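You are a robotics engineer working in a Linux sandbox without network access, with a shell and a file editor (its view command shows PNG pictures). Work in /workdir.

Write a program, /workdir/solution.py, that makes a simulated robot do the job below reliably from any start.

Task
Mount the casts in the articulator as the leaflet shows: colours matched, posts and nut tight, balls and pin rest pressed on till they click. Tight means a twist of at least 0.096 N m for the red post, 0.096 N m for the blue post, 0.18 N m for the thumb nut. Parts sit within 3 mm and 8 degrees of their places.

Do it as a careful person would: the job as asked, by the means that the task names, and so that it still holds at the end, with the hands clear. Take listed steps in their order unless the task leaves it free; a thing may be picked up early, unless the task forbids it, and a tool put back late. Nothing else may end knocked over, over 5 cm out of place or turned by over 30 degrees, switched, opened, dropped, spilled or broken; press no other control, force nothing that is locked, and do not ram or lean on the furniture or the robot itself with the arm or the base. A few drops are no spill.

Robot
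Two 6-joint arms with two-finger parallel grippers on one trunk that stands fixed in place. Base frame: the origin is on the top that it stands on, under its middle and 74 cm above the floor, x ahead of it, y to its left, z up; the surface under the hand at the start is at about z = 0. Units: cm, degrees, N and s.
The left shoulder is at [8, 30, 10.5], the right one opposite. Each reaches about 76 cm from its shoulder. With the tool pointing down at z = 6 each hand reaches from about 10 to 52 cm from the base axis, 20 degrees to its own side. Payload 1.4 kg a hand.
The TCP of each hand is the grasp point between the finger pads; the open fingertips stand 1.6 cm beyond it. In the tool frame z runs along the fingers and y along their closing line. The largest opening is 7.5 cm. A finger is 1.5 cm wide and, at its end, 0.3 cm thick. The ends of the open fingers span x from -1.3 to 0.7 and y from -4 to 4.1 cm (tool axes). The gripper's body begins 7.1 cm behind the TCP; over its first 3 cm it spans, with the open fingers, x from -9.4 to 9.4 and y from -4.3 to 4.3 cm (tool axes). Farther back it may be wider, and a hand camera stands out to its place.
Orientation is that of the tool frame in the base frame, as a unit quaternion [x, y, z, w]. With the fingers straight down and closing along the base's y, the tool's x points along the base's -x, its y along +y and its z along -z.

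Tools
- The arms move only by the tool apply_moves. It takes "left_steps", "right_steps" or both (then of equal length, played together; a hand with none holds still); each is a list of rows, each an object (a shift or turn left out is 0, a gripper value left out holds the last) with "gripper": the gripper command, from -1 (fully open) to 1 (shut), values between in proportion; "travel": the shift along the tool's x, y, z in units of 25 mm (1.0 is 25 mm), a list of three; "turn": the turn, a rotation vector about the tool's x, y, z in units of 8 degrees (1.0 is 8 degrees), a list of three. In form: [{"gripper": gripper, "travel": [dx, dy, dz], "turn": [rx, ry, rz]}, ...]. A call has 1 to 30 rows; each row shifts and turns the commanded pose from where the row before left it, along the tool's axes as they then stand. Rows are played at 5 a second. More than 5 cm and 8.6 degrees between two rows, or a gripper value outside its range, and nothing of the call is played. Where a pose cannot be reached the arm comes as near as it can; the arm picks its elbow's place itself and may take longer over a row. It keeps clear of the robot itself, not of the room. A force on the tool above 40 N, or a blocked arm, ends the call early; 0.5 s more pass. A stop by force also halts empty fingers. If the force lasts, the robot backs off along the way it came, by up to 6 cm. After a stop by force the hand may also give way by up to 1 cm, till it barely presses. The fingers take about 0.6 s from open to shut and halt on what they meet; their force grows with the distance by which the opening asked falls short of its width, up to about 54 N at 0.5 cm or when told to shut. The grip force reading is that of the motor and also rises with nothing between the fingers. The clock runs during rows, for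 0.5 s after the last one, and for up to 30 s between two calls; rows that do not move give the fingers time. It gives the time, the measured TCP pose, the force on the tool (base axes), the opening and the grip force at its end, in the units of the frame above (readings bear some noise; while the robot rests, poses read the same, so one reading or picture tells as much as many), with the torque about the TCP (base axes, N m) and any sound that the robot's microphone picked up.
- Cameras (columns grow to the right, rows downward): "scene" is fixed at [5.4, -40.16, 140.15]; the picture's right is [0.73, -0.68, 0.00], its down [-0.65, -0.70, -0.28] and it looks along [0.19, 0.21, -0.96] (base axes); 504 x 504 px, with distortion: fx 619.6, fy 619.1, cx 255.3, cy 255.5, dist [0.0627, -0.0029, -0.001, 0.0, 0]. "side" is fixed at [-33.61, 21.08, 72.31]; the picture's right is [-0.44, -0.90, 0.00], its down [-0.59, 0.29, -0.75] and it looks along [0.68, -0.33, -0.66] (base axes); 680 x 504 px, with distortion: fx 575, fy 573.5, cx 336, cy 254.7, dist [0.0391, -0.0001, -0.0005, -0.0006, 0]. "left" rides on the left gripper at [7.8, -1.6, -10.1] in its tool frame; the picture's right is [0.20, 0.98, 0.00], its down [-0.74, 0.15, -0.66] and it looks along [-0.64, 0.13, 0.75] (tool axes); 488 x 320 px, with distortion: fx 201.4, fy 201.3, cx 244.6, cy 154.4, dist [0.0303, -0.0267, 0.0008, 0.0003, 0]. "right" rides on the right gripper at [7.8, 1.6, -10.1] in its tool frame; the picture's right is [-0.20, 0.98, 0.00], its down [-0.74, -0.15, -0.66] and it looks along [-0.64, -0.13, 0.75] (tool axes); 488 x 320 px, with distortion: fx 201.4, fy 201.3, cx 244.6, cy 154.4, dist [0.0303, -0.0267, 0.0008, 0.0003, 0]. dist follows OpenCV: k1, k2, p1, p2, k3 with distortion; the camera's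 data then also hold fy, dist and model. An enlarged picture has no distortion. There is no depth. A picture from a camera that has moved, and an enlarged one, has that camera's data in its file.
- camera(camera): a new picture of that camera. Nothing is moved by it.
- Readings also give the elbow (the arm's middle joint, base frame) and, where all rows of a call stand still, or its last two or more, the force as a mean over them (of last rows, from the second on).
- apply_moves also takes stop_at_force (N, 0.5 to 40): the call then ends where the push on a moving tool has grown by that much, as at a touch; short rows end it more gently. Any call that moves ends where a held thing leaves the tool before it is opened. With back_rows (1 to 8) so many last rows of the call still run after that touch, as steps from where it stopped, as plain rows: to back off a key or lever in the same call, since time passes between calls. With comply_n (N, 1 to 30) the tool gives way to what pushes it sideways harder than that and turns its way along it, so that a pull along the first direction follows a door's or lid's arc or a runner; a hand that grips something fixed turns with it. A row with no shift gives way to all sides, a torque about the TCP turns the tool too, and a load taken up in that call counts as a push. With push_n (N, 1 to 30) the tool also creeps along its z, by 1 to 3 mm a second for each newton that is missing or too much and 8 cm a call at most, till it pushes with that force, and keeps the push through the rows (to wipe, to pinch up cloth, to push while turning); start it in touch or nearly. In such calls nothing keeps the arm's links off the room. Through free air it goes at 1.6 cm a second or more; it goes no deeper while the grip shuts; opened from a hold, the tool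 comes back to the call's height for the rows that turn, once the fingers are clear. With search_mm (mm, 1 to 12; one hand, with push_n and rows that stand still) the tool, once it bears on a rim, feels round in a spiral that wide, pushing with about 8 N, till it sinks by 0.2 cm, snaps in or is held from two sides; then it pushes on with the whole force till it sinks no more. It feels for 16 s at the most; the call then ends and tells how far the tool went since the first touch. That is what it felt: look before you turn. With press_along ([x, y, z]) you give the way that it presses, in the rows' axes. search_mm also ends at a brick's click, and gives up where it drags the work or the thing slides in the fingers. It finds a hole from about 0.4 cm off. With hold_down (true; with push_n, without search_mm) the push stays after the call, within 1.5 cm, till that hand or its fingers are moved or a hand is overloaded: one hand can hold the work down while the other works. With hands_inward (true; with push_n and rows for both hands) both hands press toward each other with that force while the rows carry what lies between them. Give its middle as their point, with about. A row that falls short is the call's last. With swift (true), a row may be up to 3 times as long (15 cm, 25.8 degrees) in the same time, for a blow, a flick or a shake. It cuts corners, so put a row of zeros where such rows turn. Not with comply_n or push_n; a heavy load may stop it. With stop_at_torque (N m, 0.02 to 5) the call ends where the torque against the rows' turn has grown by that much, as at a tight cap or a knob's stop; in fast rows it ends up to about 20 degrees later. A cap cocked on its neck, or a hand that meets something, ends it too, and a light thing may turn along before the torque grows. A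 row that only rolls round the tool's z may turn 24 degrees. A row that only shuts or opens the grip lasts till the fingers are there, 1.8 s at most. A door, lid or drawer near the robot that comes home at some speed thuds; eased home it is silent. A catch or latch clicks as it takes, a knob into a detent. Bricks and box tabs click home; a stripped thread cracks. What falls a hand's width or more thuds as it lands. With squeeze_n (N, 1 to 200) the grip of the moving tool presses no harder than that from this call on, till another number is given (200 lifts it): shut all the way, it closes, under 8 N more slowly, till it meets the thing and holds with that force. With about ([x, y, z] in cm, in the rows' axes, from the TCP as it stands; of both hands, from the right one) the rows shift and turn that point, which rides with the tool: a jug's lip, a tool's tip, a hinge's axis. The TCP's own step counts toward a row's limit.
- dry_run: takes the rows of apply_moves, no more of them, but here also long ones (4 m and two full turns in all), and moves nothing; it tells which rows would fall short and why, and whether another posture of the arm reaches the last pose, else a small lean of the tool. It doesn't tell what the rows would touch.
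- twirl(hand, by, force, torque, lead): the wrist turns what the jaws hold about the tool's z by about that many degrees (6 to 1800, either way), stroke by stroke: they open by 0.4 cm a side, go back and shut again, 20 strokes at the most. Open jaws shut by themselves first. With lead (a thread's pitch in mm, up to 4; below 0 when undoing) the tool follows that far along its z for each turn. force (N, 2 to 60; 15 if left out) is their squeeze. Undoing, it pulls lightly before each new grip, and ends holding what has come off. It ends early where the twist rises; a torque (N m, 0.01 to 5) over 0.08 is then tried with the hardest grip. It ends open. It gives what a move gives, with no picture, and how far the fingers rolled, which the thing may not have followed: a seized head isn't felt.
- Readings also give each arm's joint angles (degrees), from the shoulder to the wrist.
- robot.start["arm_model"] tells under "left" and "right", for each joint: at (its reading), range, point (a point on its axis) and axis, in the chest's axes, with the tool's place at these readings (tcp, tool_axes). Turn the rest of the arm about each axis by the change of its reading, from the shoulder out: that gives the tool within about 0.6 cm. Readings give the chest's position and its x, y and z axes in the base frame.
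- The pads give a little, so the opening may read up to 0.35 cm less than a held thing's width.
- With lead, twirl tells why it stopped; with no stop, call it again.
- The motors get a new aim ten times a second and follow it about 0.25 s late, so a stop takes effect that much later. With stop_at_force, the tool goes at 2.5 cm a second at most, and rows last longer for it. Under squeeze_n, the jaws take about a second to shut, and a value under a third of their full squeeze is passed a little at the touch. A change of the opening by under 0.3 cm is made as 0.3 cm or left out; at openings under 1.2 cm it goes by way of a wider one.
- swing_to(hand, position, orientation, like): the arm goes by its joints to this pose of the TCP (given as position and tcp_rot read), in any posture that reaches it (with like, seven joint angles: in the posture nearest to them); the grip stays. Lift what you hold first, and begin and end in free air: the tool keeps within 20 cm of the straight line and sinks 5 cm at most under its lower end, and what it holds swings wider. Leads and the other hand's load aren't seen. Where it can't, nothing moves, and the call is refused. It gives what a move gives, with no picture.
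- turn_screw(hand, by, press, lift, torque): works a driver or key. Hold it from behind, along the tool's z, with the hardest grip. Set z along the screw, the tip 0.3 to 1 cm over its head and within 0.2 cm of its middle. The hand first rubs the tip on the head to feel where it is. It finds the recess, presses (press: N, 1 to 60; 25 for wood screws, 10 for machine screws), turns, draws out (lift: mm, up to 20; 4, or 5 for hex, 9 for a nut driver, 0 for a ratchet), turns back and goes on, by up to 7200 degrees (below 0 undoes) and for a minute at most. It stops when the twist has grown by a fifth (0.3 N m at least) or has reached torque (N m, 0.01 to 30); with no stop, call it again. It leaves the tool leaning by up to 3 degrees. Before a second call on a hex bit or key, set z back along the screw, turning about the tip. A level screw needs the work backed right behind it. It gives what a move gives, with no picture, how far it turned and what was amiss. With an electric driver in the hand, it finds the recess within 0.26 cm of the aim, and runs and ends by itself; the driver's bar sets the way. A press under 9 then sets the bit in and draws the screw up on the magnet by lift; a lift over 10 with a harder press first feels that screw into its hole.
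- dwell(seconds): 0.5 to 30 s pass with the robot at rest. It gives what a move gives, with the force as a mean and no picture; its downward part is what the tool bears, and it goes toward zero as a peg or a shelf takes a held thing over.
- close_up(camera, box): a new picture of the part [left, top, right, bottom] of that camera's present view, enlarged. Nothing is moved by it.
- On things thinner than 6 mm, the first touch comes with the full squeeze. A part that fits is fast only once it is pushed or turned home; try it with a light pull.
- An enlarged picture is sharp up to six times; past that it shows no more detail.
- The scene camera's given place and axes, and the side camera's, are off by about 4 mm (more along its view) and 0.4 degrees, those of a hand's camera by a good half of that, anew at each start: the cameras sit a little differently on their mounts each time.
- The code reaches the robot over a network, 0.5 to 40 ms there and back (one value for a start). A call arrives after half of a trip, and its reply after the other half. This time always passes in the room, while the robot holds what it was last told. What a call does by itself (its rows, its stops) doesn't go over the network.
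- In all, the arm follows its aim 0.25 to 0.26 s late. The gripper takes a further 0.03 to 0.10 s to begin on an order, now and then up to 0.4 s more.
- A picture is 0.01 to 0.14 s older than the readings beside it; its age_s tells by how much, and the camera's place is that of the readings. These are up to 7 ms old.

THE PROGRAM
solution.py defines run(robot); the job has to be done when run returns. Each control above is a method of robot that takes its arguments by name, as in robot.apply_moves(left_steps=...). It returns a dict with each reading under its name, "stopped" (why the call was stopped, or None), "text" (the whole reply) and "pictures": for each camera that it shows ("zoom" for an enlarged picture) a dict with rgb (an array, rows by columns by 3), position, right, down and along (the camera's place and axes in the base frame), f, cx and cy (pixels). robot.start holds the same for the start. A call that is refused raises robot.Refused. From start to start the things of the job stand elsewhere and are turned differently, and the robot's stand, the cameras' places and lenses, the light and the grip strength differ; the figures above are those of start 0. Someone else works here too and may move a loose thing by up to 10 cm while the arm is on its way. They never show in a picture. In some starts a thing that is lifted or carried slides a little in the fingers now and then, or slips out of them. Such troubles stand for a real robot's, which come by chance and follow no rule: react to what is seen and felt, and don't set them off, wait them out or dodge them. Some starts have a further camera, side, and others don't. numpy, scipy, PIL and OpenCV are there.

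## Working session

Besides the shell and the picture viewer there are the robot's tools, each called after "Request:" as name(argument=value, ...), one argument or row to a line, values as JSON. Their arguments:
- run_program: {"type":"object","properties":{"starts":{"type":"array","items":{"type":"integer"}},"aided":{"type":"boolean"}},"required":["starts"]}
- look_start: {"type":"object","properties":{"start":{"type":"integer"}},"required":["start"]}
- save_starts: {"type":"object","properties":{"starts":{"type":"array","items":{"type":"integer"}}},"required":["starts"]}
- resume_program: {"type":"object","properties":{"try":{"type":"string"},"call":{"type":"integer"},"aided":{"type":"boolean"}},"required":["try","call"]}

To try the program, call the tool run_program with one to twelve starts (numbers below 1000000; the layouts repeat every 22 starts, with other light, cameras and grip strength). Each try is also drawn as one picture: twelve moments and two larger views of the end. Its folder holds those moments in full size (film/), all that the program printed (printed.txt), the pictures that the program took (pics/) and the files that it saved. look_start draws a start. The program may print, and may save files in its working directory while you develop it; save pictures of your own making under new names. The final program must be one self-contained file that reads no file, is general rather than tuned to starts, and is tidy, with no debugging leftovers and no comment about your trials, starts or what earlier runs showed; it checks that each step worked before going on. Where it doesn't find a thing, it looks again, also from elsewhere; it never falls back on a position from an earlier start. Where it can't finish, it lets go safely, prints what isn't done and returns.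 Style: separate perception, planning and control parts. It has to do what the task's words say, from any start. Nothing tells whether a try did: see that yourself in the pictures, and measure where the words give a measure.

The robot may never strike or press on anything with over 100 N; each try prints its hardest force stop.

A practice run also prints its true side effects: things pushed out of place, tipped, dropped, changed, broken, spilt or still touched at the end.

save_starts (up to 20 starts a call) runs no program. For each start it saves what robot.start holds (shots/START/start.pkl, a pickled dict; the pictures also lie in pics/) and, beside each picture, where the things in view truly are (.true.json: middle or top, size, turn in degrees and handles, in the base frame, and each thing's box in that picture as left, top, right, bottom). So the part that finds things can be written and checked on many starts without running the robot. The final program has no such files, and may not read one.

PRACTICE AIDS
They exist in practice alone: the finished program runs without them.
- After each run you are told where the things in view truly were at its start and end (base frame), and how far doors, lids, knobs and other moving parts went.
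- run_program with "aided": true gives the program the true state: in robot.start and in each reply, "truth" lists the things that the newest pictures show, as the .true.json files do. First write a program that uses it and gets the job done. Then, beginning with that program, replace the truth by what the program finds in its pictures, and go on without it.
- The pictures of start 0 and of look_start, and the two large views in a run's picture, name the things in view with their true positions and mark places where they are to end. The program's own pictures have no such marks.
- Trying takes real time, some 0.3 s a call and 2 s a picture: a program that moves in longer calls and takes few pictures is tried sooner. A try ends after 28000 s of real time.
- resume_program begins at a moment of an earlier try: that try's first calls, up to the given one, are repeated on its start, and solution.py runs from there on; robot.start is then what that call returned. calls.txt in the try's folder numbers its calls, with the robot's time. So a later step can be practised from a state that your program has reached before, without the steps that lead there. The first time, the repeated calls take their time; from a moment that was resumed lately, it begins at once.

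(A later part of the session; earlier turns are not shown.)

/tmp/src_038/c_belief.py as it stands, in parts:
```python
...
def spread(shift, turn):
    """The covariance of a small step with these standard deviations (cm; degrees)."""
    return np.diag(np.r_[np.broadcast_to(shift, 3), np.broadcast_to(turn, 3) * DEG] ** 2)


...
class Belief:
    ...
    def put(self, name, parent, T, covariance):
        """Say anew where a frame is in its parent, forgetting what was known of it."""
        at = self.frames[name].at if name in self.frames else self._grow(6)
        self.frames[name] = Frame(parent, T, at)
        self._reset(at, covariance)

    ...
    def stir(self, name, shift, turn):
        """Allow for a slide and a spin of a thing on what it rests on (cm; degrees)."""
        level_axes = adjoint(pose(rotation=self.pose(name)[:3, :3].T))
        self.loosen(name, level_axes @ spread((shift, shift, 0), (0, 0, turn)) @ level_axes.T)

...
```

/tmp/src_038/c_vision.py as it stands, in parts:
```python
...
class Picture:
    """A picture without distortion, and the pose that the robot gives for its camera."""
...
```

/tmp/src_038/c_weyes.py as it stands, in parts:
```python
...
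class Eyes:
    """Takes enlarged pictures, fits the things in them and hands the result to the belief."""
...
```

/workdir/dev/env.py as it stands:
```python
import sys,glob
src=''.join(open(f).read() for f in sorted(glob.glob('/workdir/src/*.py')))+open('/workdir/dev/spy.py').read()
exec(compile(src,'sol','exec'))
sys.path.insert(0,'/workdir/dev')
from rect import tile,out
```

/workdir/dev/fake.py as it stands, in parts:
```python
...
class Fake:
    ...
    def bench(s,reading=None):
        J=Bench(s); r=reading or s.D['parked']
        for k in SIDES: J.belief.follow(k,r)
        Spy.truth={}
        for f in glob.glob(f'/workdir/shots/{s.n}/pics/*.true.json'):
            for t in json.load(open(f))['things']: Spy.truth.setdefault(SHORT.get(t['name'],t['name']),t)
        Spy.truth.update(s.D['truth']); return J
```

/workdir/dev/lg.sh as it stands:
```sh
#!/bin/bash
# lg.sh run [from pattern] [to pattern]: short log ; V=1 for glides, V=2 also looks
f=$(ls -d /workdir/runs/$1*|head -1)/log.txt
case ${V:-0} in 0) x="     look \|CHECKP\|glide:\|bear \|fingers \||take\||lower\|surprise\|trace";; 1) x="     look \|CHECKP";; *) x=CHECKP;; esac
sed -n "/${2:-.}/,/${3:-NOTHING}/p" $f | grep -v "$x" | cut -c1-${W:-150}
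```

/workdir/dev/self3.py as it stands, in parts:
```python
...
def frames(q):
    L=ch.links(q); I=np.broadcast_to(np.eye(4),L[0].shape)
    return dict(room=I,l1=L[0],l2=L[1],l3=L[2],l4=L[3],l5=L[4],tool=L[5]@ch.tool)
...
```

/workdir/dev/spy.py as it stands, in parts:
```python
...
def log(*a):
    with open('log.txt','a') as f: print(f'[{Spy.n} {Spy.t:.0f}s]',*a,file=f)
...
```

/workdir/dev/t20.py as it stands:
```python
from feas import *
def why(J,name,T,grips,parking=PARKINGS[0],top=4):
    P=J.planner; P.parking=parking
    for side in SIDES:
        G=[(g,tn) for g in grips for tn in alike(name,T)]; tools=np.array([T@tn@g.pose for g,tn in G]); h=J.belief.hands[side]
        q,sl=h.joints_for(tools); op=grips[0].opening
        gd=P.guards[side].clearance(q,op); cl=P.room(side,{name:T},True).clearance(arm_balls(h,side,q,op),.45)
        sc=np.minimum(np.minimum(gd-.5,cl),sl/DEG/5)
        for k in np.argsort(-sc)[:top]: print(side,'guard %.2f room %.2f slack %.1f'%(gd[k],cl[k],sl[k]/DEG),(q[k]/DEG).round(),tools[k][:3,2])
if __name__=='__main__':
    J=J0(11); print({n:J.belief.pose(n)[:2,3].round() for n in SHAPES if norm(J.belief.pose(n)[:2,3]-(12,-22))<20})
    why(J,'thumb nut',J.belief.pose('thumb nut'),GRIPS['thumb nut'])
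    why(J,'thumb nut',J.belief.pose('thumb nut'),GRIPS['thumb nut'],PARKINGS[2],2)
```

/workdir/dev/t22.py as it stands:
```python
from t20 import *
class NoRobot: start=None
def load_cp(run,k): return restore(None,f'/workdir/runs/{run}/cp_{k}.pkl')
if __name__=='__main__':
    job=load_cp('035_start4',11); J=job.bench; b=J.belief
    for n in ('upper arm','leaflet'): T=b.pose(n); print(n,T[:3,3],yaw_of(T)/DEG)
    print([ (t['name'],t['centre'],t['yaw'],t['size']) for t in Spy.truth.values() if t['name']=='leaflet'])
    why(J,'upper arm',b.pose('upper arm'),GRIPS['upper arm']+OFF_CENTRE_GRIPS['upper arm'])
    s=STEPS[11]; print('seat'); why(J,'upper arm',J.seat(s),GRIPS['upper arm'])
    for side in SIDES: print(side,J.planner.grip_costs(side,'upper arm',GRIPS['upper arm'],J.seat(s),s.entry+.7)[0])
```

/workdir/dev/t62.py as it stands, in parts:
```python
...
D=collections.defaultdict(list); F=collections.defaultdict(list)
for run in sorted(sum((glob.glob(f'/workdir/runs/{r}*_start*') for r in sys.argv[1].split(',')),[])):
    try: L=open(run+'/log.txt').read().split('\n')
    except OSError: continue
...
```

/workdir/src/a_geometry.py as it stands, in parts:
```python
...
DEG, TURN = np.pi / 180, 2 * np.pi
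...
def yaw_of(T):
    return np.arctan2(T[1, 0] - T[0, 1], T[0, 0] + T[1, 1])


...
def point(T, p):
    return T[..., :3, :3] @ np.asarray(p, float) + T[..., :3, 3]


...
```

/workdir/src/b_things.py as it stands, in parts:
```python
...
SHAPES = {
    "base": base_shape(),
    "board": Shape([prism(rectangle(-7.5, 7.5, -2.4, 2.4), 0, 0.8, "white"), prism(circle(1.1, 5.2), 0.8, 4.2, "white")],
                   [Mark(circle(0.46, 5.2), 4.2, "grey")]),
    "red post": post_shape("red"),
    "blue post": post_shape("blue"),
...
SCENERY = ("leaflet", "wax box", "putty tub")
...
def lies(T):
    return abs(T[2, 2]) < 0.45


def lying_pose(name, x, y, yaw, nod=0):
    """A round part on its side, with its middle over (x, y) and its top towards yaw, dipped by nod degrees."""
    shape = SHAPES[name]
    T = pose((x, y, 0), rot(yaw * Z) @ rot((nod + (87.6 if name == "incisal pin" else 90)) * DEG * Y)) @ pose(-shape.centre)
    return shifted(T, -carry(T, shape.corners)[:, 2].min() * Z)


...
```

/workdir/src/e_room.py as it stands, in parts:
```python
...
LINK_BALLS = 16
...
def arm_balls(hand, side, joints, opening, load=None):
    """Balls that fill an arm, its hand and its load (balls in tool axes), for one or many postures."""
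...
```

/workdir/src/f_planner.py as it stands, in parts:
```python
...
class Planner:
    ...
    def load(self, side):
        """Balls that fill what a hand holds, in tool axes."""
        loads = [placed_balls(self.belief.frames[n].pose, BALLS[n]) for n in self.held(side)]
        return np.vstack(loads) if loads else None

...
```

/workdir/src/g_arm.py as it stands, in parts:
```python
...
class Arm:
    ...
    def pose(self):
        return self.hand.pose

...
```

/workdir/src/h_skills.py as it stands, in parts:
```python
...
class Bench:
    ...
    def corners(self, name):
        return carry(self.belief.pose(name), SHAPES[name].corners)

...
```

```bash
cd /workdir && V=1 W=140 dev/lg.sh 045_start181 "^.72[0-9] .*pin rest\|lower right pin rest\|lower left pin rest" "^.8[0-9][0-9] " | grep -v surprise | head -40; V=1 W=140 dev/lg.sh 045_start187 "lower .* wax bite" "^.62[0-9] " | grep -v surprise | head -40
```

```text
[721 766s] ||take left pin rest grip(tilt 0)
[731 774s]   truth pin rest [36.5, 43.1, 0.6] yaw 10.0 tilt 0 [0.0, 1.2] belief [36.1  43.2   0.56] yaw -76.6 tilt 0.0
[732 776s]    fingers 2.93 16.8 {'squeeze_n': 20.0}
[734 777s]    in hand [ 0.35 -0.04  0.06 -0.29  0.7  -1.03]
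[734 777s] |||lower left pin rest .
[743 788s]    = pin rest: true xy [-0.26  0.09] z [2.2, 3.4] yaw 117 tilt 1 | belief [0.06 0.01 1.05] yaw 33.2 tilt 0.3
[744 789s]    glide: miss [-0.17 -0.01  0.25] F [-1.2 -0.1  3.4] (1.6, 2)
[746 790s]    glide: miss [-0.16  0.    0.48] F [ 0.2 -0.9  4.1] (1.6, 1)
[747 790s]    sank to 0.45 [-0. -0.  0.] 1.6 1
[748 791s]    glide: miss [ 0.02 -0.02  0.15] F [-0.4  0.6 -2.9] (2.4, 0)
[765 801s]    = pin rest: true xy [-0.34  0.21] z [2.2, 3.4] yaw 117 tilt 1 | belief [-0.03  0.11  1.07] yaw 32.7 tilt 0.3
[766 803s]    glide: miss [ 0.22 -0.19  0.54] F [ 0.7 -1.1 10. ] (1.4, 20)
[767 803s]    sank to 0.75 [-0. -0.  0.] 1.4 20
[768 805s]    glide: miss [-0.16  0.13 -0.22] F [ 1.  -3.2 -2.6] (1.4, 20)
[773 807s]    = pin rest: true xy [-0.26  0.09] z [1.4, 3.9] yaw 116 tilt 20 | belief [-0.03 -0.05  0.91] yaw 32.7 tilt 0.1
[774 810s]    glide: miss [-0.16  0.09  0.32] F [-1.7 -0.1  5.5] (1.5, 6)
[775 810s]    sank to 0.57 [-0. -0.  0.] 1.5 6
[776 810s]    glide: miss [-0.05  0.07 -0.25] F [-0.3 -0.7 -2.9] (1.7, 6)
[789 818s]    = pin rest: true xy [-0.26  0.09] z [2.1, 3.4] yaw 117 tilt 2 | belief [-0.02 -0.03  1.02] yaw 32.8 tilt 0.1
[790 819s]    glide: miss [-0.01 -0.01  0.46] F [ 0.3 -0.5  7.7] (1.4, 16)
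[791 819s]    sank to 0.67 [ 0.03 -0.    0.  ] 1.4 16
[792 821s]    glide: miss [-0.04  0.02 -0.02] F [ 0.   0.8 -2.9] (1.7, 16)
[797 824s]    = pin rest: true xy [-0.26  0.09] z [1.6, 3.9] yaw 116 tilt 17 | belief [-0.02 -0.08  0.92] yaw 32.8 tilt 0.2
[798 826s]    glide: miss [ 0.04 -0.09  0.47] F [ 2.  -0.6  5.8] (1.4, 17)
[799 826s]    sank to 0.68 [-0.    0.06  0.  ] 1.4 17
[800 828s]    glide: miss [0.   0.03 0.1 ] F [ 0.2 -0.8 -2. ] (1.8, 17)
[875 896s] |||lower left pin rest .
[960 976s] |||lower left pin rest .
[967 984s]    = pin rest: true xy [-0.08 -0.05] z [2.4, 3.6] yaw -77 tilt 0 | belief [ 0.03 -0.01  0.97] yaw -161.2 tilt 0.1
[968 985s]    glide: miss [ 0.02 -0.04  0.02] F [-0.7 -0.2  1.3] (1.6, 0)
[969 985s]    sank to 0.22 [-0. -0.  0.] 1.6 0
[969 985s]    = pin rest: true xy [-0.07  0.05] z [1.6, 2.9] yaw -77 tilt 0 | belief [-0.    0.05  0.22] yaw -161.0 tilt 0.1
[970 986s]    fingers 4.33 0.0 {}
[972 987s]    astray 0.06 0.13 0.3
[972 987s] ||press pin rest
[979 996s]    bear 0 [ 0.02 -0.01  0.23] [-1.8  1.3  1.2]
[980 997s]    bear 4 [-0.02 -0.03  0.18] [-0.3  0.7  5.2]
[981 998s]    bear 8 [-0.08 -0.07  0.12] [-1.   0.9  7.9]
[982 999s]    bear 12 [-0.12 -0.11  0.06] [-0.6  0.1 11.9]
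[983 1000s]     > apply_moves {'heard': 'snap'}
[533 693s] |||lower left wax bite .
[540 698s]    = wax bite: true xy [ 0.18 -0.13] z [6.3, 7.5] yaw -1 tilt 1 | belief [0.1  0.02 0.8 ] yaw 0.2 tilt 0.2
[541 701s]    glide: miss [-0.05  0.02  0.32] F [ 1.4 -2.1  3.4] (5.9, 1)
[542 701s]    sank to 0.35 [-0. -0.  0.] 5.9 1
[543 704s]    glide: miss [-0.04  0.01  0.05] F [-1.  -0.6 -2.8] (6.4, 1)
[546 704s]    = wax bite: true xy [ 0.21 -0.23] z [6.3, 7.6] yaw -1 tilt 1 | belief [0.08 0.02 0.92] yaw -0.1 tilt 0.3
[547 708s]    glide: miss [-0.05  0.03  0.38] F [ 0.8 -1.6  4.5] (5.8, 3)
[548 708s]    sank to 0.38 [ 0.06 -0.    0.  ] 5.8 3
[549 710s]    glide: miss [-0.06  0.1  -0.08] F [-3.   1.3 -3.3] (6.1, 3)
[554 712s]    = wax bite: true xy [ 0.11 -0.25] z [6.1, 7.5] yaw -1 tilt 3 | belief [ 0.   -0.1   0.81] yaw 0.1 tilt 0.1
[555 715s]    glide: miss [-0.08 -0.04  0.39] F [ 4.8 -1.   7. ] (5.7, 4)
[556 715s]    sank to 0.39 [ 0.06 -0.09  0.  ] 5.7 4
[557 718s]    glide: miss [-0.1   0.02 -0.03] F [-3.3  2.9 -1.7] (6.2, 4)
[561 719s]    = wax bite: true xy [ 0.21 -0.23] z [6.2, 7.6] yaw -1 tilt 4 | belief [ 0.1  -0.02  0.85] yaw 0.0 tilt 0.1
[562 722s]    glide: miss [-0.04 -0.02  0.37] F [ 2.3 -1.4  6.8] (5.7, 4)
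[563 722s]    sank to 0.36 [ 0.12 -0.    0.  ] 5.7 4
[564 724s]    glide: miss [-0.03  0.04  0.19] F [-2.7  1.2 -2.7] (6.4, 4)
[568 726s]    = wax bite: true xy [ 0.37 -0.08] z [6.0, 7.4] yaw -1 tilt 4 | belief [0.23 0.1  0.69] yaw 0.2 tilt 0.2
[569 729s]    glide: miss [-0.01 -0.07  0.37] F [ 1.3 -1.6  4.1] (5.7, 3)
[570 729s]    sank to 0.37 [-0.    0.12  0.  ] 5.7 3
[571 731s]    glide: miss [-0.17  0.07 -0.04] F [ 1.6 -0.7 -1.9] (6.2, 3)
[574 732s]    = wax bite: true xy [ 0.42 -0.27] z [6.3, 7.6] yaw -1 tilt 2 | belief [ 0.2  -0.07  0.89] yaw 0.1 tilt 0.5
[575 735s]    glide: miss [-0.06 -0.04  0.37] F [ 1.2 -0.8  4.9] (5.8, 3)
[576 735s]    sank to 0.38 [0.09 0.12 0.  ] 5.8 3
[577 737s]    glide: miss [-0.04 -0.01  0.14] F [-5.5  2.3 -2.3] (6.4, 3)
[580 738s]    = wax bite: true xy [ 0.15 -0.03] z [6.1, 7.5] yaw -2 tilt 2 | belief [0.02 0.19 0.82] yaw 0.1 tilt 0.1
[581 741s]    glide: miss [ 0.01 -0.    0.33] F [ 1.3 -0.8  4.2] (5.8, 2)
[582 741s]    sank to 0.34 [-0.15 -0.03  0.  ] 5.8 2
[583 743s]    glide: miss [-0.22  0.12 -0.11] F [-1.1  1.7 -3.1] (6.1, 2)
[586 744s]    = wax bite: true xy [ 0.23 -0.32] z [6.3, 7.5] yaw -2 tilt 1 | belief [ 0.05 -0.15  0.87] yaw -0.1 tilt 0.3
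[587 747s]    glide: miss [-0.14  0.06  0.37] F [ 0.5 -0.3  7.1] (5.7, 3)
[588 747s]    sank to 0.37 [ 0.15 -0.06  0.  ] 5.7 3
[589 749s]    glide: miss [-0.2  0.1 -0.1] F [ 0.4  0.3 -2.6] (6.1, 3)
[597 755s]    = wax bite: true xy [ 0.21 -0.23] z [6.1, 7.4] yaw -2 tilt 2 | belief [ 0.08 -0.06  0.75] yaw 0.0 tilt 0.3
[598 758s]    glide: miss [-0.08  0.01  0.45] F [ 0.6 -2.2  5.4] (5.9, 3)
[599 758s]    sank to 0.45 [ 0.15 -0.06  0.  ] 5.9 3
[600 760s]    glide: miss [-0.09  0.04  0.2 ] F [-0.8  0.7 -1.6] (6.4, 3)
[603 761s]    = wax bite: true xy [ 0.37 -0.08] z [6.1, 7.4] yaw -2 tilt 2 | belief [0.25 0.15 0.78] yaw 0.1 tilt 0.3
[604 764s]    glide: miss [-0.   -0.08  0.38] F [ 2.1 -1.3  3.7] (5.8, 2)
[605 764s]    sank to 0.37 [-0.09  0.15  0.  ] 5.8 2
```

```bash
cd /workdir && cat src/d_kinematics.py; cat dev/sub.py; cd dev; cat > t65.py <<'EOF'
from t22 import *
import glob
for run in ['045_start190','045_start177','045_start181','045_start187','045_start194']:
    for k in range(1,15):
        job=load_cp(run,k); print(run[-3:],k,*[(a.droop/DEG).round(1) for a in job.bench.arms.values()]) if k%3==0 else 0
EOF
python3 t65.py
```

```text
# ======================================================================================
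# Planning: the arms' kinematics and room
# ======================================================================================

JOINTS = [0, 1, 3, 4, 5, 6]
DOWN = np.diag([-1.0, 1.0, -1.0])
FULL_OPENING = 7.5


def angle_about(axis, a, b):
    """The turn about an axis that takes direction a towards direction b."""
    return np.arctan2(np.cross(a, b) @ axis, (a * b).sum(-1) - (a @ axis) * (b @ axis))


class Chain:
    """One arm as the robot describes it: six turning joints, the middle three parallel."""

    def __init__(self, model, chest):
        self.rest = np.array(model["at"])[JOINTS] * DEG
        self.limits = np.array(model["range"])[JOINTS] * DEG
        self.points = np.array(model["point"])[JOINTS] + chest
        self.axes = unit(np.array(model["axis"])[JOINTS])
        self.tool = pose(np.array(model["tcp"]) + chest, rot(rotvec(np.array(model["tool_axes"]).T)))
        self.wrist = self.points[5] + self.axes[5] * ((self.points[4] - self.points[5]) @ self.axes[5])
        self.foot = self.points[0] * (1, 1, 0)
        self.weights = {1: (12.4, self.points[1:3].mean(0)), 2: (8.5, self.points[2:4].mean(0)), 3: (4.6, self.points[4]),
                        4: (3.5, self.wrist), 5: (7.0, point(self.tool, (-3.5, 0, -9)))}

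    def links(self, q):
        """How each link has moved from the rest posture: six poses for each posture."""
        out, T = [], np.eye(4)
        for j in range(6):
            R = rot((q[..., j, None] - self.rest[j]) * self.axes[j])
            T = T @ pose(self.points[j] - R @ self.points[j], R)
            out.append(T)
        return out

    def forward(self, q):
        return self.links(q)[5] @ self.tool

    def rates(self, q, at=(0, 0, 0)):
        """How fast a point of the tool shifts and turns (base axes) with each joint."""
        links = self.links(q)
        place = point(links[5] @ self.tool, at)
        axes = [L[..., :3, :3] @ a for L, a in zip(links, self.axes)]
        return np.stack([np.concatenate([np.cross(a, place - point(L, p)), a], -1)
                         for L, a, p in zip(links, axes, self.points)], -1)

    def torques(self, q):
        """About what torque (N m) the links' weights put on each joint."""
        links, moment, total, out = self.links(q), 0.0, 0.0, np.zeros(q.shape)
        for j in range(5, 0, -1):
            weight, centre = self.weights[j]
            moment, total = moment + weight * point(links[j], centre), total + weight
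            lever, axis = moment - total * point(links[j], self.points[j]), links[j][..., :3, :3] @ self.axes[j]
            out[..., j] = (lever[..., 0] * axis[..., 1] - lever[..., 1] * axis[..., 0]) / 100
        return out

    def slack(self, q):
        return np.minimum(q - self.limits[:, 0], self.limits[:, 1] - q).min(-1)

    def within(self, q, margin=0.3 * DEG):
        return np.clip(q, self.limits[:, 0] + margin, self.limits[:, 1] - margin)

    def solve(self, T):
        """Joint angles (elbow up) for tool poses, and how far they stay inside their range."""
        single = T.ndim == 2
        G = T.reshape(-1, 4, 4) @ inverse(self.tool)
        (a1, a2, a3, a4, a5, a6), (p1, p2, p3, p4) = self.axes, self.points[:4]
        ahead = np.cross(a2, Z)
        wrist = point(G, self.wrist) - p1
        side = np.arcsin(np.clip((self.wrist - p1) @ a2 / (norm(wrist[:, :2]) + 1e-9), -1, 1))
        t1 = angle_about(a1, ahead, wrist) - side * a1[2]
        back = rot(-t1[:, None] * a1)
        R = back @ G[:, :3, :3]
        roll_axis = R @ a6
        lean = np.cross(a5, a6) @ a2
        t5 = np.sign(lean) * (np.arcsin(np.clip(roll_axis @ a2, -1, 1)) - np.arcsin(a6 @ a2))
        R5 = rot(t5[:, None] * a5)
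        pitch = angle_about(a2, R5 @ a6, roll_axis)
        R4 = rot(pitch[:, None] * a2)
        t6 = angle_about(a6, a5, np.swapaxes(R4 @ R5, 1, 2) @ R @ a5)
        reach = (back @ wrist[..., None])[..., 0] + p1 - R4 @ (self.wrist - p4) - p2
        upper, fore = (v - np.multiply.outer(v @ a2, a2) for v in (p3 - p2, p4 - p3))
        span = norm(reach - np.outer(reach @ a2, a2))
        cosine = (span ** 2 - upper @ upper - fore @ fore) / (2 * norm(upper) * norm(fore))
        bend = np.arccos(np.clip(cosine, -1, 1)) - angle_about(a2, upper, fore)
        t2 = angle_about(a2, upper + rot(bend[:, None] * a2) @ fore, reach)
        turns = np.stack([t1, t2, bend * (a3 @ a2), (pitch - t2 - bend) * (a4 @ a2), t5, t6], -1)
        q = wrap(turns + self.rest)
        slack = np.where(np.abs(cosine) < 1, self.slack(q), -np.abs(cosine))
        return (q[0], slack[0]) if single else (q, slack)
def sub(path,*pairs):
    path='/workdir/'+path; s=open(path).read()
    for a,b in zip(pairs[::2],pairs[1::2]):
        assert a in s,(path,a); s=s.replace(a,b)
    open(path,'w').write(s)
def between(path,a,b,new):
    path='/workdir/'+path; s=open(path).read(); i=s.index(a); j=s.index(b,i+1) if b else len(s)
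    open(path,'w').write(s[:i]+new+s[j:])
190 3 [ 0.  -0.4  0.  -0.  -0.2 -0.2] [0. 0. 0. 0. 0. 0.]
190 6 [ 0.7 -0.1 -0.   0.1 -0.4  0.3] [0. 0. 0. 0. 0. 0.]
190 9 [ 0.3 -0.3  0.4 -0.2 -0.3  0.2] [ 0.2 -0.2  0.2 -0.1  0.1  0.2]
190 12 [ 0.4 -0.9  0.2 -0.2 -0.4  0.2] [ 0.2 -0.2  0.2 -0.1  0.1  0.2]
177 3 [-0.1 -1.   1.2 -0.2 -0.1 -0.3] [0. 0. 0. 0. 0. 0.]
177 6 [-0.2 -0.6  0.5  0.4 -0.3 -0.1] [ 0.1  0.2 -0.  -0.1 -0.1  0.1]
177 9 [-0.3 -0.9  1.1 -0.2 -0.2 -0.2] [ 0.1  0.  -0.3  0.1 -0.1 -0.2]
177 12 [-0.3 -1.   0.2  0.2  0.4 -0.2] [-0.   0.  -0.4  0.3 -0.   0.1]
181 3 [-0.   0.2 -0.8  0.1  0.1 -0.3] [0. 0. 0. 0. 0. 0.]
181 6 [-0.4  0.  -0.1  0.2  0.5 -0.3] [ 0.1 -0.4  0.5 -0.3  0.  -0.1]
181 9 [-0.   0.2 -0.1 -0.  -0.  -0. ] [-0.  -0.3  0.4 -0.2 -0.  -0.2]
181 12 [ 0.3  0.  -0.5 -0.2  0.   0.1] [-0.  -0.3  0.4 -0.2 -0.  -0.2]
187 3 [ 0.2  0.1 -0.2  0.1  0.3  0.5] [0. 0. 0. 0. 0. 0.]
187 6 [ 0.2  0.2 -0.5  0.2  0.1  0.4] [ 0.  -0.2 -0.1 -0.1 -0.   0.2]
187 9 [ 0.5  0.2 -0.3  0.1  0.3  0.4] [-0.  -0.2 -0.2  0.3  0.1 -0.1]
187 12 [-0.  -0.1 -0.3  0.  -0.1  0.1] [-0.  -0.2 -0.2  0.3  0.1 -0.1]
194 3 [0. 0. 0. 0. 0. 0.] [ 0.6  0.2 -0.1 -0.4 -0.1  0.7]
194 6 [-0.   0.2 -0.8  0.5 -0.1  0. ] [-0.1  0.7 -0.3 -0.2 -0.  -0. ]
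194 9 [ 0.1  0.4 -1.1  0.7  0.2 -0.1] [-0.2  0.8 -0.1 -0.6 -0.2  0.2]
194 12 [-0.  -0.2 -0.4  0.4 -0.3  0.1] [ 0.1  0.2  0.2 -1.2  0.1  0.5]
```

```bash
cd /workdir && cat src/c_vision.py | sed -n 1,210p; cat dev/t20.py | head -20
```

```text
# ======================================================================================
# Perception: fitting shapes to pictures
# ======================================================================================


class Picture:
    """A picture without distortion, and the pose that the robot gives for its camera."""

    def __init__(self, data):
        self.rgb = np.ascontiguousarray(data["rgb"], np.float32)
        self.size = np.array(self.rgb.shape[1::-1])
        self.focal, self.centre = data["f"], np.array([data["cx"], data["cy"]]) - 0.5
        self.read_pose = camera_pose(data)
        self._gradients = {}

    def project(self, points):
        return self.focal * points[..., :2] / np.maximum(points[..., 2:], 0.5) + self.centre

    def inside(self, pixels, border=3):
        return ((pixels > border) & (pixels < self.size - 1 - border)).all(-1)

    def gradients(self, blur):
        """The colour gradients along columns and rows, and the brightness, at one blur."""
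        if blur not in self._gradients:
            soft = cv2.GaussianBlur(self.rgb, (0, 0), blur)
            slopes = [cv2.Sobel(soft, cv2.CV_32F, dx, 1 - dx, scale=1 / 8) for dx in (1, 0)]
            self._gradients[blur] = *slopes, cv2.GaussianBlur(self.rgb.mean(2), (0, 0), 2 * blur) + 25
        return self._gradients[blur]


def camera_pose(data):
    return pose(data["position"], rot(rotvec(np.array([data["right"], data["down"], data["along"]]).T)))


def sample(image, pixels):
    grid = np.ascontiguousarray(pixels, np.float32).reshape(pixels.shape[0], -1, 2)
    return cv2.remap(image, grid, None, cv2.INTER_LINEAR, borderMode=cv2.BORDER_REPLICATE).reshape(
        pixels.shape[:-1] + image.shape[2:])


@dataclass
class Outline:
    """The edge points of a shape that a picture should show."""
    points: np.ndarray
    pixels: np.ndarray
    normals: np.ndarray
    weights: np.ndarray
    rim: np.ndarray
    swell: np.ndarray


def visible_outline(picture, shape, T, others=()):
    """The outline of a shape at pose T in the camera's frame; others (shape, pose) may hide it."""
    eye = inverse(T)[:3, 3]
    points, tangents, lengths, outward, rim = shape.outline(eye)
    placed = carry(T, points)
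    pixels = picture.project(placed)
    shown = np.flatnonzero(picture.inside(pixels) & (placed[:, 2] > 2))
    for other, P in [(shape, T), *others]:
        probes = carry(inverse(P) @ T, points[shown] + 0.04 * outward[shown])
        its_eye, free = inverse(P)[:3, 3], np.ones(len(shown), bool)
        if (norm(np.cross(unit(probes - its_eye), other.centre - its_eye)) < other.radius).any():
            for solid in other.solids:
                free &= ~solid.blocks(its_eye, probes)
        shown = shown[free]
    along = (picture.project(placed[shown] + 0.01 * tangents[shown] @ T[:3, :3].T) - pixels[shown]) / 0.01
    normals = unit(along)[:, ::-1] * (1, -1)
    outside = picture.project(placed[shown] + 0.01 * outward[shown] @ T[:3, :3].T) - pixels[shown]
    swell = (outside * normals).sum(1) / 0.01
    return Outline(points[shown], pixels[shown], normals, lengths[shown] * norm(along), rim[shown], swell)


def edge_candidates(picture, outline, reach, blur, count=4):
    """The strongest edges near each outline point: their offsets along its normal, and strengths."""
    gx, gy, brightness = picture.gradients(blur)
    step = max(0.5, blur / 2)
    offsets = np.arange(-np.ceil(reach / step) - 1, np.ceil(reach / step) + 2) * step
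    n = outline.normals[:, None]
    t = n[..., ::-1] * (1, -1)
    places = outline.pixels[:, None] + offsets[:, None] * n
    dx, dy = (sum(sample(g, places + s * t) for s in (-1.5, 0, 1.5)) / 3 for g in (gx, gy))
    across, along = (norm(dx * v[..., :1] + dy * v[..., 1:]) for v in (n, t))
    left, middle, right = across[:, :-2], across[:, 1:-1], across[:, 2:]
    peak = (middle > left) & (middle >= right) & picture.inside(places[:, 1:-1], 1)
    contrast = np.maximum(across - 1.5 * along, 0)[:, 1:-1] * blur / sample(brightness, places[:, 1:-1])
    strength = np.where(peak, contrast ** 2 / (contrast ** 2 + 0.04 ** 2), 0)
    exact = offsets[1:-1] + step * np.clip((right - left) / (2 * (2 * middle - left - right) + 1e-9), -0.5, 0.5)
    best = np.argsort(-strength * np.exp(-0.5 * (exact / reach) ** 2), 1)[:, :count]
    return np.take_along_axis(exact, best, 1), np.take_along_axis(strength, best, 1)


def edge_misses(picture, outline, candidates, T, width):
    """For the shape at pose T: each outline point's way to its edge, and the trust in that."""
    offsets, strengths = candidates
    moved = ((picture.project(carry(T, outline.points)) - outline.pixels) * outline.normals).sum(1)
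    misses = offsets - moved[:, None]
    likely = strengths * np.exp(-0.5 * (misses / width) ** 2)
    total = likely.sum(1)
    return (likely * misses).sum(1) / (total + 1e-9), total / (total + 0.25)


def pixel_slopes(picture, points, normals, T):
    """How far points of a shape move along these directions of the picture with a step of T."""
    placed = carry(T, points)
    pull = picture.focal / placed[:, 2:] * np.c_[normals, -(normals * placed[:, :2]).sum(1) / placed[:, 2]] @ T[:3, :3]
    return np.c_[pull, np.cross(points, pull)]


def best_shift(picture, outlines, covariance):
    """The shift in the picture that lays outlines best on its edges, given the shift's covariance."""
    pixels, normals, weights = (np.concatenate([getattr(o, k) for o in outlines]) for k in ("pixels", "normals", "weights"))
    gx, gy, brightness = picture.gradients(1.5)
    doubled = np.stack([(gx * gx - gy * gy).sum(2), 2 * (gx * gy).sum(2)], -1)
    doubled /= (norm(doubled) + (0.03 * brightness) ** 2)[..., None]
    reach = int(np.clip(3.5 * np.sqrt(covariance.diagonal().max()), 4, 160))
    field_ = cv2.GaussianBlur(doubled.astype(np.float32), (0, 0), np.clip(reach / 25, 1, 3))
    stamp = np.zeros_like(field_)
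    columns, rows = np.round(pixels).astype(int).clip(0, picture.size - 1).T
    np.add.at(stamp, (rows, columns), weights[:, None] * np.c_[normals[:, 0] ** 2 - normals[:, 1] ** 2, 2 * normals.prod(1)])
    score = cv2.matchTemplate(cv2.copyMakeBorder(field_, *[reach] * 4, cv2.BORDER_CONSTANT), stamp, cv2.TM_CCORR)
    shifts = np.stack(np.meshgrid(*[np.arange(-reach, reach + 1.0)] * 2), -1)
    unlikely = (shifts @ np.linalg.inv(covariance + 4 * np.eye(2)) * shifts).sum(-1)
    return shifts.reshape(-1, 2)[(score / score.max() - 0.02 * unlikely).argmax()]


SWELL = 0.04


@dataclass
class Fit:
    """A shape's pose in the camera's frame, and what the picture alone says about a step from it."""
    pose: np.ndarray
    information: np.ndarray
    gradient: np.ndarray
    match: float
    length: float

    @property
    def good(self):
        return self.match > 0.45 and self.length > 2


def first_guess(picture, outlines, poses, covariance, groups, scale):
    """Steps that shift each group of outlines in turn onto the picture's edges."""
    steps = np.zeros(len(covariance))
    for group in groups:
        group = [k for k in group if len(outlines[k].points) > 5]
        slope, total = np.zeros((2, len(steps))), sum(outlines[k].weights.sum() for k in group)
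        for k in group:
            middle = np.tile(outlines[k].points.mean(0), (2, 1))
            slope[:, 6 * k:6 * k + 6] = pixel_slopes(picture, middle, np.eye(2), poses[k]) * outlines[k].weights.sum() / total
        doubt = slope @ covariance @ slope.T
        if np.sqrt(doubt.trace()) > 0.12 * scale:
            moved = [(outlines[k], poses[k] @ nudge(steps[6 * k:6 * k + 6])) for k in group]
            shift = best_shift(picture, [replace(o, pixels=picture.project(carry(T, o.points))) for o, T in moved], doubt)
            gain = covariance @ slope.T @ np.linalg.inv(doubt + (0.04 * scale) ** 2 * np.eye(2))
            steps, covariance = steps + gain @ shift, covariance - gain @ slope @ covariance
    return steps


def fit_shapes(picture, shapes, poses, covariance, others=(), groups=(), start=None):
    """Fit shapes whose expected poses in the camera's frame have this joint covariance.

    Others (shape, pose) only hide them. The search sets out from the steps in start, and first
    shifts each group of shapes as a whole. A shape may look thicker or thinner by about SWELL,
    so its thickness says little about its distance.
    """
    count = len(shapes)
    steps = np.zeros((count, 6)) if start is None else start.reshape(count, 6).copy()

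    def placed():
        return [T @ nudge(s) for T, s in zip(poses, steps)]

    def outlines():
        now = list(zip(shapes, placed()))
        return [visible_outline(picture, *now[k], now[:k] + now[k + 1:] + list(others)) for k in range(count)]

    def evidence(seen, found, width):
        information, gradient, trusts = np.zeros((count, 6, 6)), np.zeros((count, 6)), [np.zeros(0)] * count
        for k, (outline, candidates, T) in enumerate(zip(seen, found, placed())):
            if candidates is not None:
                miss, trusts[k] = edge_misses(picture, outline, candidates, T, width)
                slope = np.c_[pixel_slopes(picture, outline.points, outline.normals, T), outline.swell]
                weighted = slope.T * trusts[k] * outline.weights / (25 * width ** 2)
                full, pull = weighted @ slope, weighted @ miss
                share = full[:6, 6] / (full[6, 6] + SWELL ** -2)
                information[k], gradient[k] = full[:6, :6] - np.outer(share, full[6, :6]), pull[:6] - share * pull[6]
        return information, gradient, trusts

    scale = picture.focal / np.mean([max(point(T, s.centre)[2], 5) for s, T in zip(shapes, poses)])
    if groups:
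        steps += first_guess(picture, outlines(), placed(), covariance, groups, scale).reshape(count, 6)
    fine = float(np.clip(0.025 * scale, 0.7, 1.2))
    for width in (np.array([0.16, 0.09, 0.05, 0]) * scale).clip(fine):
        seen = outlines()
        blur = 1.0 if width < 3.5 else 1.5
        found = [edge_candidates(picture, o, 3 * width, blur) if len(o.points) else None for o in seen]
        for _ in range(5):
            information, gradient, _ = evidence(seen, found, width)
            information = block_diag(*information)
            pulled = gradient.ravel() + information @ steps.ravel()
            steps = (covariance @ np.linalg.solve(np.eye(6 * count) + information @ covariance, pulled)).reshape(-1, 6)
    fits = []
    for outline, T, information, gradient, trust in zip(seen, placed(), *evidence(seen, found, fine)):
        weights = outline.weights * np.where(outline.rim, 1, 0.5)
        match = float(trust @ weights / (weights.sum() + 1e-9) / 0.8)
        fits.append(Fit(T, information, gradient, match, outline.weights.sum() / scale))
    return fits
from feas import *
def why(J,name,T,grips,parking=PARKINGS[0],top=4):
    P=J.planner; P.parking=parking
    for side in SIDES:
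        G=[(g,tn) for g in grips for tn in alike(name,T)]; tools=np.array([T@tn@g.pose for g,tn in G]); h=J.belief.hands[side]
        q,sl=h.joints_for(tools); op=grips[0].opening
        gd=P.guards[side].clearance(q,op); cl=P.room(side,{name:T},True).clearance(arm_balls(h,side,q,op),.45)
        sc=np.minimum(np.minimum(gd-.5,cl),sl/DEG/5)
        for k in np.argsort(-sc)[:top]: print(side,'guard %.2f room %.2f slack %.1f'%(gd[k],cl[k],sl[k]/DEG),(q[k]/DEG).round(),tools[k][:3,2])
if __name__=='__main__':
    J=J0(11); print({n:J.belief.pose(n)[:2,3].round() for n in SHAPES if norm(J.belief.pose(n)[:2,3]-(12,-22))<20})
    why(J,'thumb nut',J.belief.pose('thumb nut'),GRIPS['thumb nut'])
    why(J,'thumb nut',J.belief.pose('thumb nut'),GRIPS['thumb nut'],PARKINGS[2],2)
```

```bash
cd /workdir/dev && head -20 feas.py; cat > t66.py <<'EOF'
from t22 import *
import glob
def eyes_of(d,run):
    b,op,vp=pickle.loads(d['state']); E=Eyes.__new__(Eyes); E.belief,E.openings,E.viewpoints,E.random=b,op,vp,np.random.default_rng(0); return E
def pic_of(d,f):
    p=Picture.__new__(Picture); p.rgb=cv2.imread(f.replace('.pkl','.png'))[:,:,::-1].astype(np.float32).copy(); p.size=np.array(p.rgb.shape[1::-1]); p.focal,p.centre,p.read_pose,p._gradients=d['focal'],d['centre'],d['read'],{}; return p
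if __name__=='__main__':
  for run in sorted(sum((glob.glob(f'/workdir/runs/{r}*_start*') for r in sys.argv[1].split(',')),[])):
    L=open(run+'/log.txt').read().split('\n'); out=[]
    for l in L:
        m=re.match(r'\[(\d+) \S+\s+look [lr] (\w+ ball) m\S+ l\d+ d\S+$',l)
        if not m: continue
        f=f'{run}/looks/{int(m[1]):04d}.pkl'; d=pickle.load(open(f,'rb')); n=m[2]
        E=eyes_of(d,run); b=E.belief; T=b.pose(n)
        if b.frames[n].parent is not None or not lies(T) or n not in d['truth']: continue
        pic=pic_of(d,f); T=b.pose(d['camera']+' camera')@d['after'][n]; c=point(T,SHAPES[n].centre); yaw=np.arctan2(T[1,2],T[0,2]); ms=[]
        for nod in (0,17):
            b.put(n,None,lying_pose(n,*c[:2],yaw,nod),spread(.01,.1)); b.stir(n,.2,4)
            fit=E.fit(pic,d['camera'],[n])[n]; R=(b.pose(d['camera']+' camera')@fit.pose); ms+=[fit.match,np.arccos(R[2,2])/DEG]
        t=d['truth'][n]['tilt']; good=(ms[0]-ms[2])*(1 if t<98 else -1)
        out.append(f"{m[1]}:{t}{'!' if good<0 else ''} {good:+.2f}({ms[1]:.0f},{ms[3]:.0f})")
    print(run[-12:],' '.join(out),flush=True)
EOF
python3 t66.py 045 2>&1 | cut -c1-900
```

```text
from env import *
SEED=int(os.environ.get('SEED',0)); MIRROR=bool(os.environ.get('MIRROR'))
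def undist(p):
    K=np.array([[p['f'],0,p['cx']-.5],[0,p.get('fy',p['f']),p['cy']-.5],[0,0,1]]); K2=K.copy(); K2[1,1]=K2[0,0]
    return dict(p,rgb=cv2.undistort(p['rgb'],K,np.array(p.get('dist',[0]*5),float),None,K2))
class R0:
    def __init__(s,n): s.start=pickle.load(open(f'/workdir/shots/{n}/start.pkl','rb'))
class J0:
    def __init__(s,n,mirror=False):
        Spy.truth={}; r=R0(n); s.belief=b=Belief(); st=r.start
        for k in SIDES: b.add_hand(k,Chain(st['arm_model'][k],np.array(st['chest position'])),st)
        s.eyes=Eyes(r,b); s.finder=Finder(b,s.eyes); s.planner=Planner(b,s.finder); v=View(Picture(undist(st['pictures']['scene'])),b.pose('scene camera'),s.eyes.arms_in('scene')); s.finder.table=Area(np.vstack([s.finder.table.corners,bare_table(v)*(1,-1 if mirror else 1,1)])); seed_from_truth(s,n)
        if SEED:
            rng=np.random.default_rng(SEED*100+n)
            for h in b.hands.values(): h.values[:11]=rng.normal(size=11)*np.r_[.7,.5,.25,np.array([.4,.4,.3,.2,.2,2.2,2.2,3.2])*DEG]
        if mirror:
            for k,f in b.frames.items():
                if k in SHAPES and f.parent is None and f.pose[2,3]>-100:
                    c=point(f.pose,SHAPES[k].centre); ax=f.pose[:3,2] if lies(f.pose) and k!='leaflet' else f.pose[:3,0 if k in ('board','red post','blue post') else 1]
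                    f.pose=shifted(turned(f.pose,rot(-2*np.arctan2(ax[1],ax[0])*Z),c),-2*c[1]*Y)
045_start176 247:90 +0.03(89,89) 249:90 +0.29(90,103) 251:90 +0.04(87,88) 253:90 +0.35(89,108) 267:90 +0.04(90,91) 269:90 +0.42(89,102) 271:90 +0.25(88,95) 273:90 +0.03(89,92) 275:90 +0.29(88,104) 286:90 +0.03(89,89) 288:90 +0.06(89,96) 290:90 +0.23(89,91) 292:90 +0.22(89,92) 298:90 +0.01(89,89) 310:94 +0.27(94,102) 312:90 +0.32(91,104) 314:90 +0.00(90,90) 320:90! -0.08(89,90) 328:90 +0.16(89,101) 330:90 +0.07(89,90) 332:90 +0.05(89,92) 338:90 +0.29(89,92) 350:90 +0.27(91,103) 353:90 +0.22(89,103) 360:90 +0.25(90,106) 362:90 +0.09(90,100) 370:90 +0.19(91,103) 373:90 +0.00(89,90) 375:90! -0.05(90,90) 383:90 +0.16(91,99) 386:90! -0.20(87,92) 392:90 +0.17(88,103) 394:90! -0.27(88,93) 400:90 +0.01(88,106) 412:90 +0.26(90,98) 414:90 +0.24(86,108)
045_start177 280:90 +0.01(92,92) 282:90 +0.00(88,107) 293:90 +0.22(91,101) 295:90 +0.03(90,90) 297:90 +0.25(90,98) 306:90 +0.22(90,96) 308:90! -0.01(90,91) 310:90 +0.18(89,90) 316:90 +0.25(89,89) 419:90 +0.00(89,90) 421:90 +0.20(89,107) 423:90 +0.01(88,89) 425:90 +0.08(90,91) 437:90 +0.08(88,90) 439:90 +0.47(89,98) 441:90 +0.20(89,92) 443:90 +0.09(89,90) 445:90 +0.23(89,99)
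045_start179 284:90 +0.01(92,93) 286:90! -0.14(93,98) 288:90! -0.06(92,98) 294:90 +0.01(92,93) 296:90! -0.15(93,96) 298:90 +0.08(89,94) 301:90 +0.35(90,104) 318:90 +0.27(89,106) 320:90 +0.21(90,102) 322:90 +0.05(90,99) 326:90 +0.18(89,106) 332:90 +0.23(90,101) 354:90 +0.01(89,89) 356:90! -0.00(88,88) 358:90 +0.35(88,106) 364:90 +0.33(88,94) 381:90 +0.00(88,88) 384:90! -0.01(89,89) 386:90 +0.21(89,90) 388:90 +0.22(89,91) 391:90 +0.30(88,106) 402:90 +0.02(89,89) 404:90 +0.22(90,104) 406:90 +0.05(89,89) 410:90 +0.16(88,100) 413:90 +0.22(89,103)
045_start180 263:90 +0.03(89,90) 265:90 +0.27(90,97) 267:90 +0.01(89,90) 272:90! -0.02(89,91) 284:90 +0.02(90,90) 286:90! -0.00(92,92) 288:90! -0.08(88,96) 290:90 +0.10(89,94) 295:90 +0.31(89,91) 332:90 +0.18(92,103) 334:90 +0.09(92,97) 336:90 +0.19(92,103) 338:90 +0.01(88,100)
045_start181 249:90 +0.17(90,97) 251:90 +0.11(89,91) 253:90 +0.01(89,89) 256:90 +0.04(89,89) 294:90 +0.03(90,107) 296:90! -0.01(92,105) 304:90 +0.16(90,106) 306:90 +0.09(89,91) 308:90 +0.18(90,96) 311:90 +0.24(89,99)
045_start187 253:90 +0.02(93,102) 255:90! -0.10(93,97) 257:90 +0.24(92,94) 259:90! -0.00(90,90) 262:90 +0.18(90,90) 342:90 +0.20(92,103) 344:90 +0.03(89,106) 346:90 +0.34(89,105) 348:90 +0.12(90,104)
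045_start190 250:90 +0.14(90,98) 252:90 +0.14(89,90) 254:90 +0.18(89,91) 256:90 +0.27(89,103) 291:90 +0.20(93,93) 293:90 +0.11(89,106) 295:90 +0.09(89,104) 301:90 +0.07(90,104)
045_start194 276:90 +0.04(89,108) 280:90 +0.09(89,109) 291:90! -0.08(88,96) 293:90 +0.04(89,93) 295:90 +0.00(89,103) 343:90 +0.19(92,105) 345:90 +0.01(92,106) 347:90 +0.00(90,107) 350:90 +0.00(90,107) 362:108 +0.18(105,108) 364:108 +0.19(105,109) 366:108! -0.04(92,108) 373:108! -0.06(92,109) 382:108 +0.18(106,109) 384:108 +0.14(103,110) 386:108 +0.24(100,110) 388:108 +0.11(103,110) 400:90 +0.13(92,105) 402:90! -0.02(92,92) 404:90! -0.08(88,92) 406:90 +0.08(89,103) 408:90 +0.25(90,91)
045_start196 
```

```bash
cd /workdir && V=2 W=260 dev/lg.sh 045_start177 "^.27[0-9] .*plan" "^.31[0-9] " | grep -v surprise | head -40; sed -n '296,301p' runs/045_start177/calls.txt; python3 dev/view.py 045_start177 293,295,297,306 4
```

```text
[278 429s]    plan leg(left grip(tilt 70) [26.22  4.36  9.3 ] c6.8 last) -14.999999999999998
[278 429s] ||take left blue ball grip(tilt 70)
[280 434s]     look l blue ball m0.87 l11 d0.26
[282 437s]     look l blue ball m0.02 l12 d0.83
[283 437s]       at truth blue ball shows 1.00 score 0.74 top [ 0.73 28.84 47.26  2.36]
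[283 437s]       at truth blue ball shows 1.00 score 0.79 top [ 0.77 28.4  47.26  0.79]
[283 437s]       at truth blue ball shows 1.00 score 0.73 top [ 0.82 30.69 45.89  0.79]
[287 437s]    search left 1 lost []
[287 437s] |||||TROUBLE in sight : the blue ball lies otherwise than was thought @ ['sight']
[287 437s] |recover blue ball the blue ball lies otherwise than was thought
[288 439s]    astray 41.96 -8.23 96.8
[289 440s]    fingers 4.45 0.1 {}
[291 441s]    plan leg(left grip(tilt -70) [26.25  4.31  9.3 ] c4.9 last) -14.999999999999998
[291 441s] ||take left blue ball grip(tilt -70)
[293 446s]     look l blue ball m0.83 l4 d0.24
[295 448s]     look l blue ball m0.75 l12 d0.57
[297 450s]     look l blue ball m0.74 l11 d0.26
[298 451s]     > apply_moves {'the left forearm leant on something, up to 7 N': ''}
[298 451s] |||||TROUBLE in glide : the left arm touched something @ ['glide', 'command', 'call']
[298 451s] |recover blue ball the left arm touched something
[299 452s]    astray 42.01 -8.33 91.7
[300 453s]     > apply_moves {'the left forearm leant on something, up to 5 N': ''}
[300 453s] |||TROUBLE in fingers : the left arm touched something @ ['fingers', 'call']
[300 453s] |recover blue ball the left arm touched something
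[301 454s]     > dwell {'the left forearm leant on something, up to 5 N': ''}
[301 454s]    astray 42.01 -8.33 91.7
[302 455s]    fingers 5.74 0.1 {}
[304 456s]    plan leg(left grip(tilt -70) [26.21  4.24  9.3 ] c6.1 last) -14.999999999999998
[304 456s] ||take left blue ball grip(tilt -70)
[306 459s]     look l blue ball m0.19 l4 d0.64
[308 462s]     look l blue ball m0.76 l14 d1.35
[310 463s]     look l blue ball m0.80 l11 d0.34
296 449.8 s apply_moves
297 449.8 s close_up
298 450.9 s apply_moves
299 451.9 s dwell
300 452.8 s apply_moves
301 453.8 s dwell
```

View /workdir/pics/m1.png

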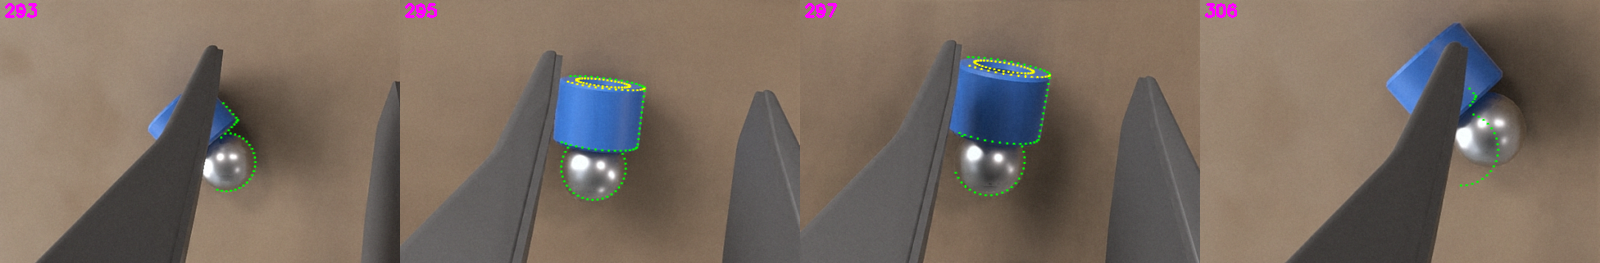

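```bash
cd /workdir/dev && cat > t67.py <<'EOF'
from t22 import *
for k in (282,297,310):
    d=pickle.load(open(f'/workdir/runs/045_start177/looks/{k:04d}.pkl','rb'))
    bb=pickle.loads(d['state'])[0]; h=bb.hands['left']; B=arm_balls(h,'left',h.joints,3)[:LINK_BALLS]
    print(k,h.pose[:3,3],h.pose[:3,2],h.joints/DEG,d['truth']['blue ball']['centre']); print(B[[4,5,8,11,12,13,14,15]].round(1).tolist())
print({n:(bb.pose(n)[:3,3].round(),round(yaw_of(bb.pose(n))/DEG)) for n in SCENERY})
job=load_cp('045_start177',3); print(job.bench.finder.table.corners[:,:2].tolist())
print([(t['name'],t['centre'],t['size'],t['yaw']) for t in d['truth'].values() if t['name'] in SCENERY or 'tub' in t['name']])
EOF
python3 t67.py; ls ../runs/045_start177/pics | head -5
```

```text
282 [21.91 42.37  6.18] [ 0.24 -0.32 -0.92] [-47.5  -12.57 129.13  67.99  63.68 -99.32] [27.4, 47.3, 0.9]
[[3.7, 27.1, 36.0, 4.6], [7.1, 30.6, 39.6, 4.3], [13.9, 37.8, 35.0, 4.3], [20.7, 44.9, 30.5, 4.3], [21.9, 46.1, 26.7, 4.6], [23.0, 47.3, 22.9, 4.6], [21.7, 45.9, 23.0, 4.3], [20.3, 44.5, 23.2, 3.8]]
297 [27.59 46.68  3.35] [ 0.12 -0.39 -0.91] [-57.46  21.51 107.5   66.31  68.77  50.64] [27.4, 47.3, 0.9]
[[12.8, 39.7, 34.7, 4.6], [15.8, 44.4, 37.1, 4.3], [20.7, 51.5, 30.5, 4.3], [25.5, 58.6, 23.9, 4.3], [26.0, 59.4, 19.8, 4.6], [26.6, 60.1, 15.7, 4.6], [25.5, 58.5, 16.2, 4.3], [24.5, 56.9, 16.8, 3.8]]
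310 [26.56 46.42  3.32] [ 0.1  -0.34 -0.93] [-57.9   18.47 110.77  65.09  71.55  52.16] [26.1, 46.9, 0.9]
[[11.9, 38.6, 35.3, 4.6], [14.9, 43.2, 37.6, 4.3], [19.7, 50.4, 31.0, 4.3], [24.5, 57.6, 24.5, 4.3], [25.1, 58.4, 20.4, 4.6], [25.7, 59.3, 16.3, 4.6], [24.6, 57.6, 16.8, 4.3], [23.6, 56.1, 17.3, 3.8]]
{'leaflet': (array([ 50., -11.,  -0.]), -90), 'wax box': (array([    0.,     0., -1000.]), 0), 'putty tub': (array([ 63., -51.,   0.]), 176)}
[[-6.0, 34.0], [-6.0, -62.0], [52.0, -64.0], [54.0, -64.0], [71.0, -63.0], [71.0, 26.0], [59.0, 46.0], [51.0, 54.0], [21.0, 54.0], [19.0, 53.0], [16.0, 51.0], [5.0, 43.0], [-3.0, 37.0]]
[('leaflet', [58.4, -11.0, 13.3], [42.0, 19.3, 26.5], -90.0)]
000_left.json
000_left.png
000_right.json
000_right.png
000_scene.json
```

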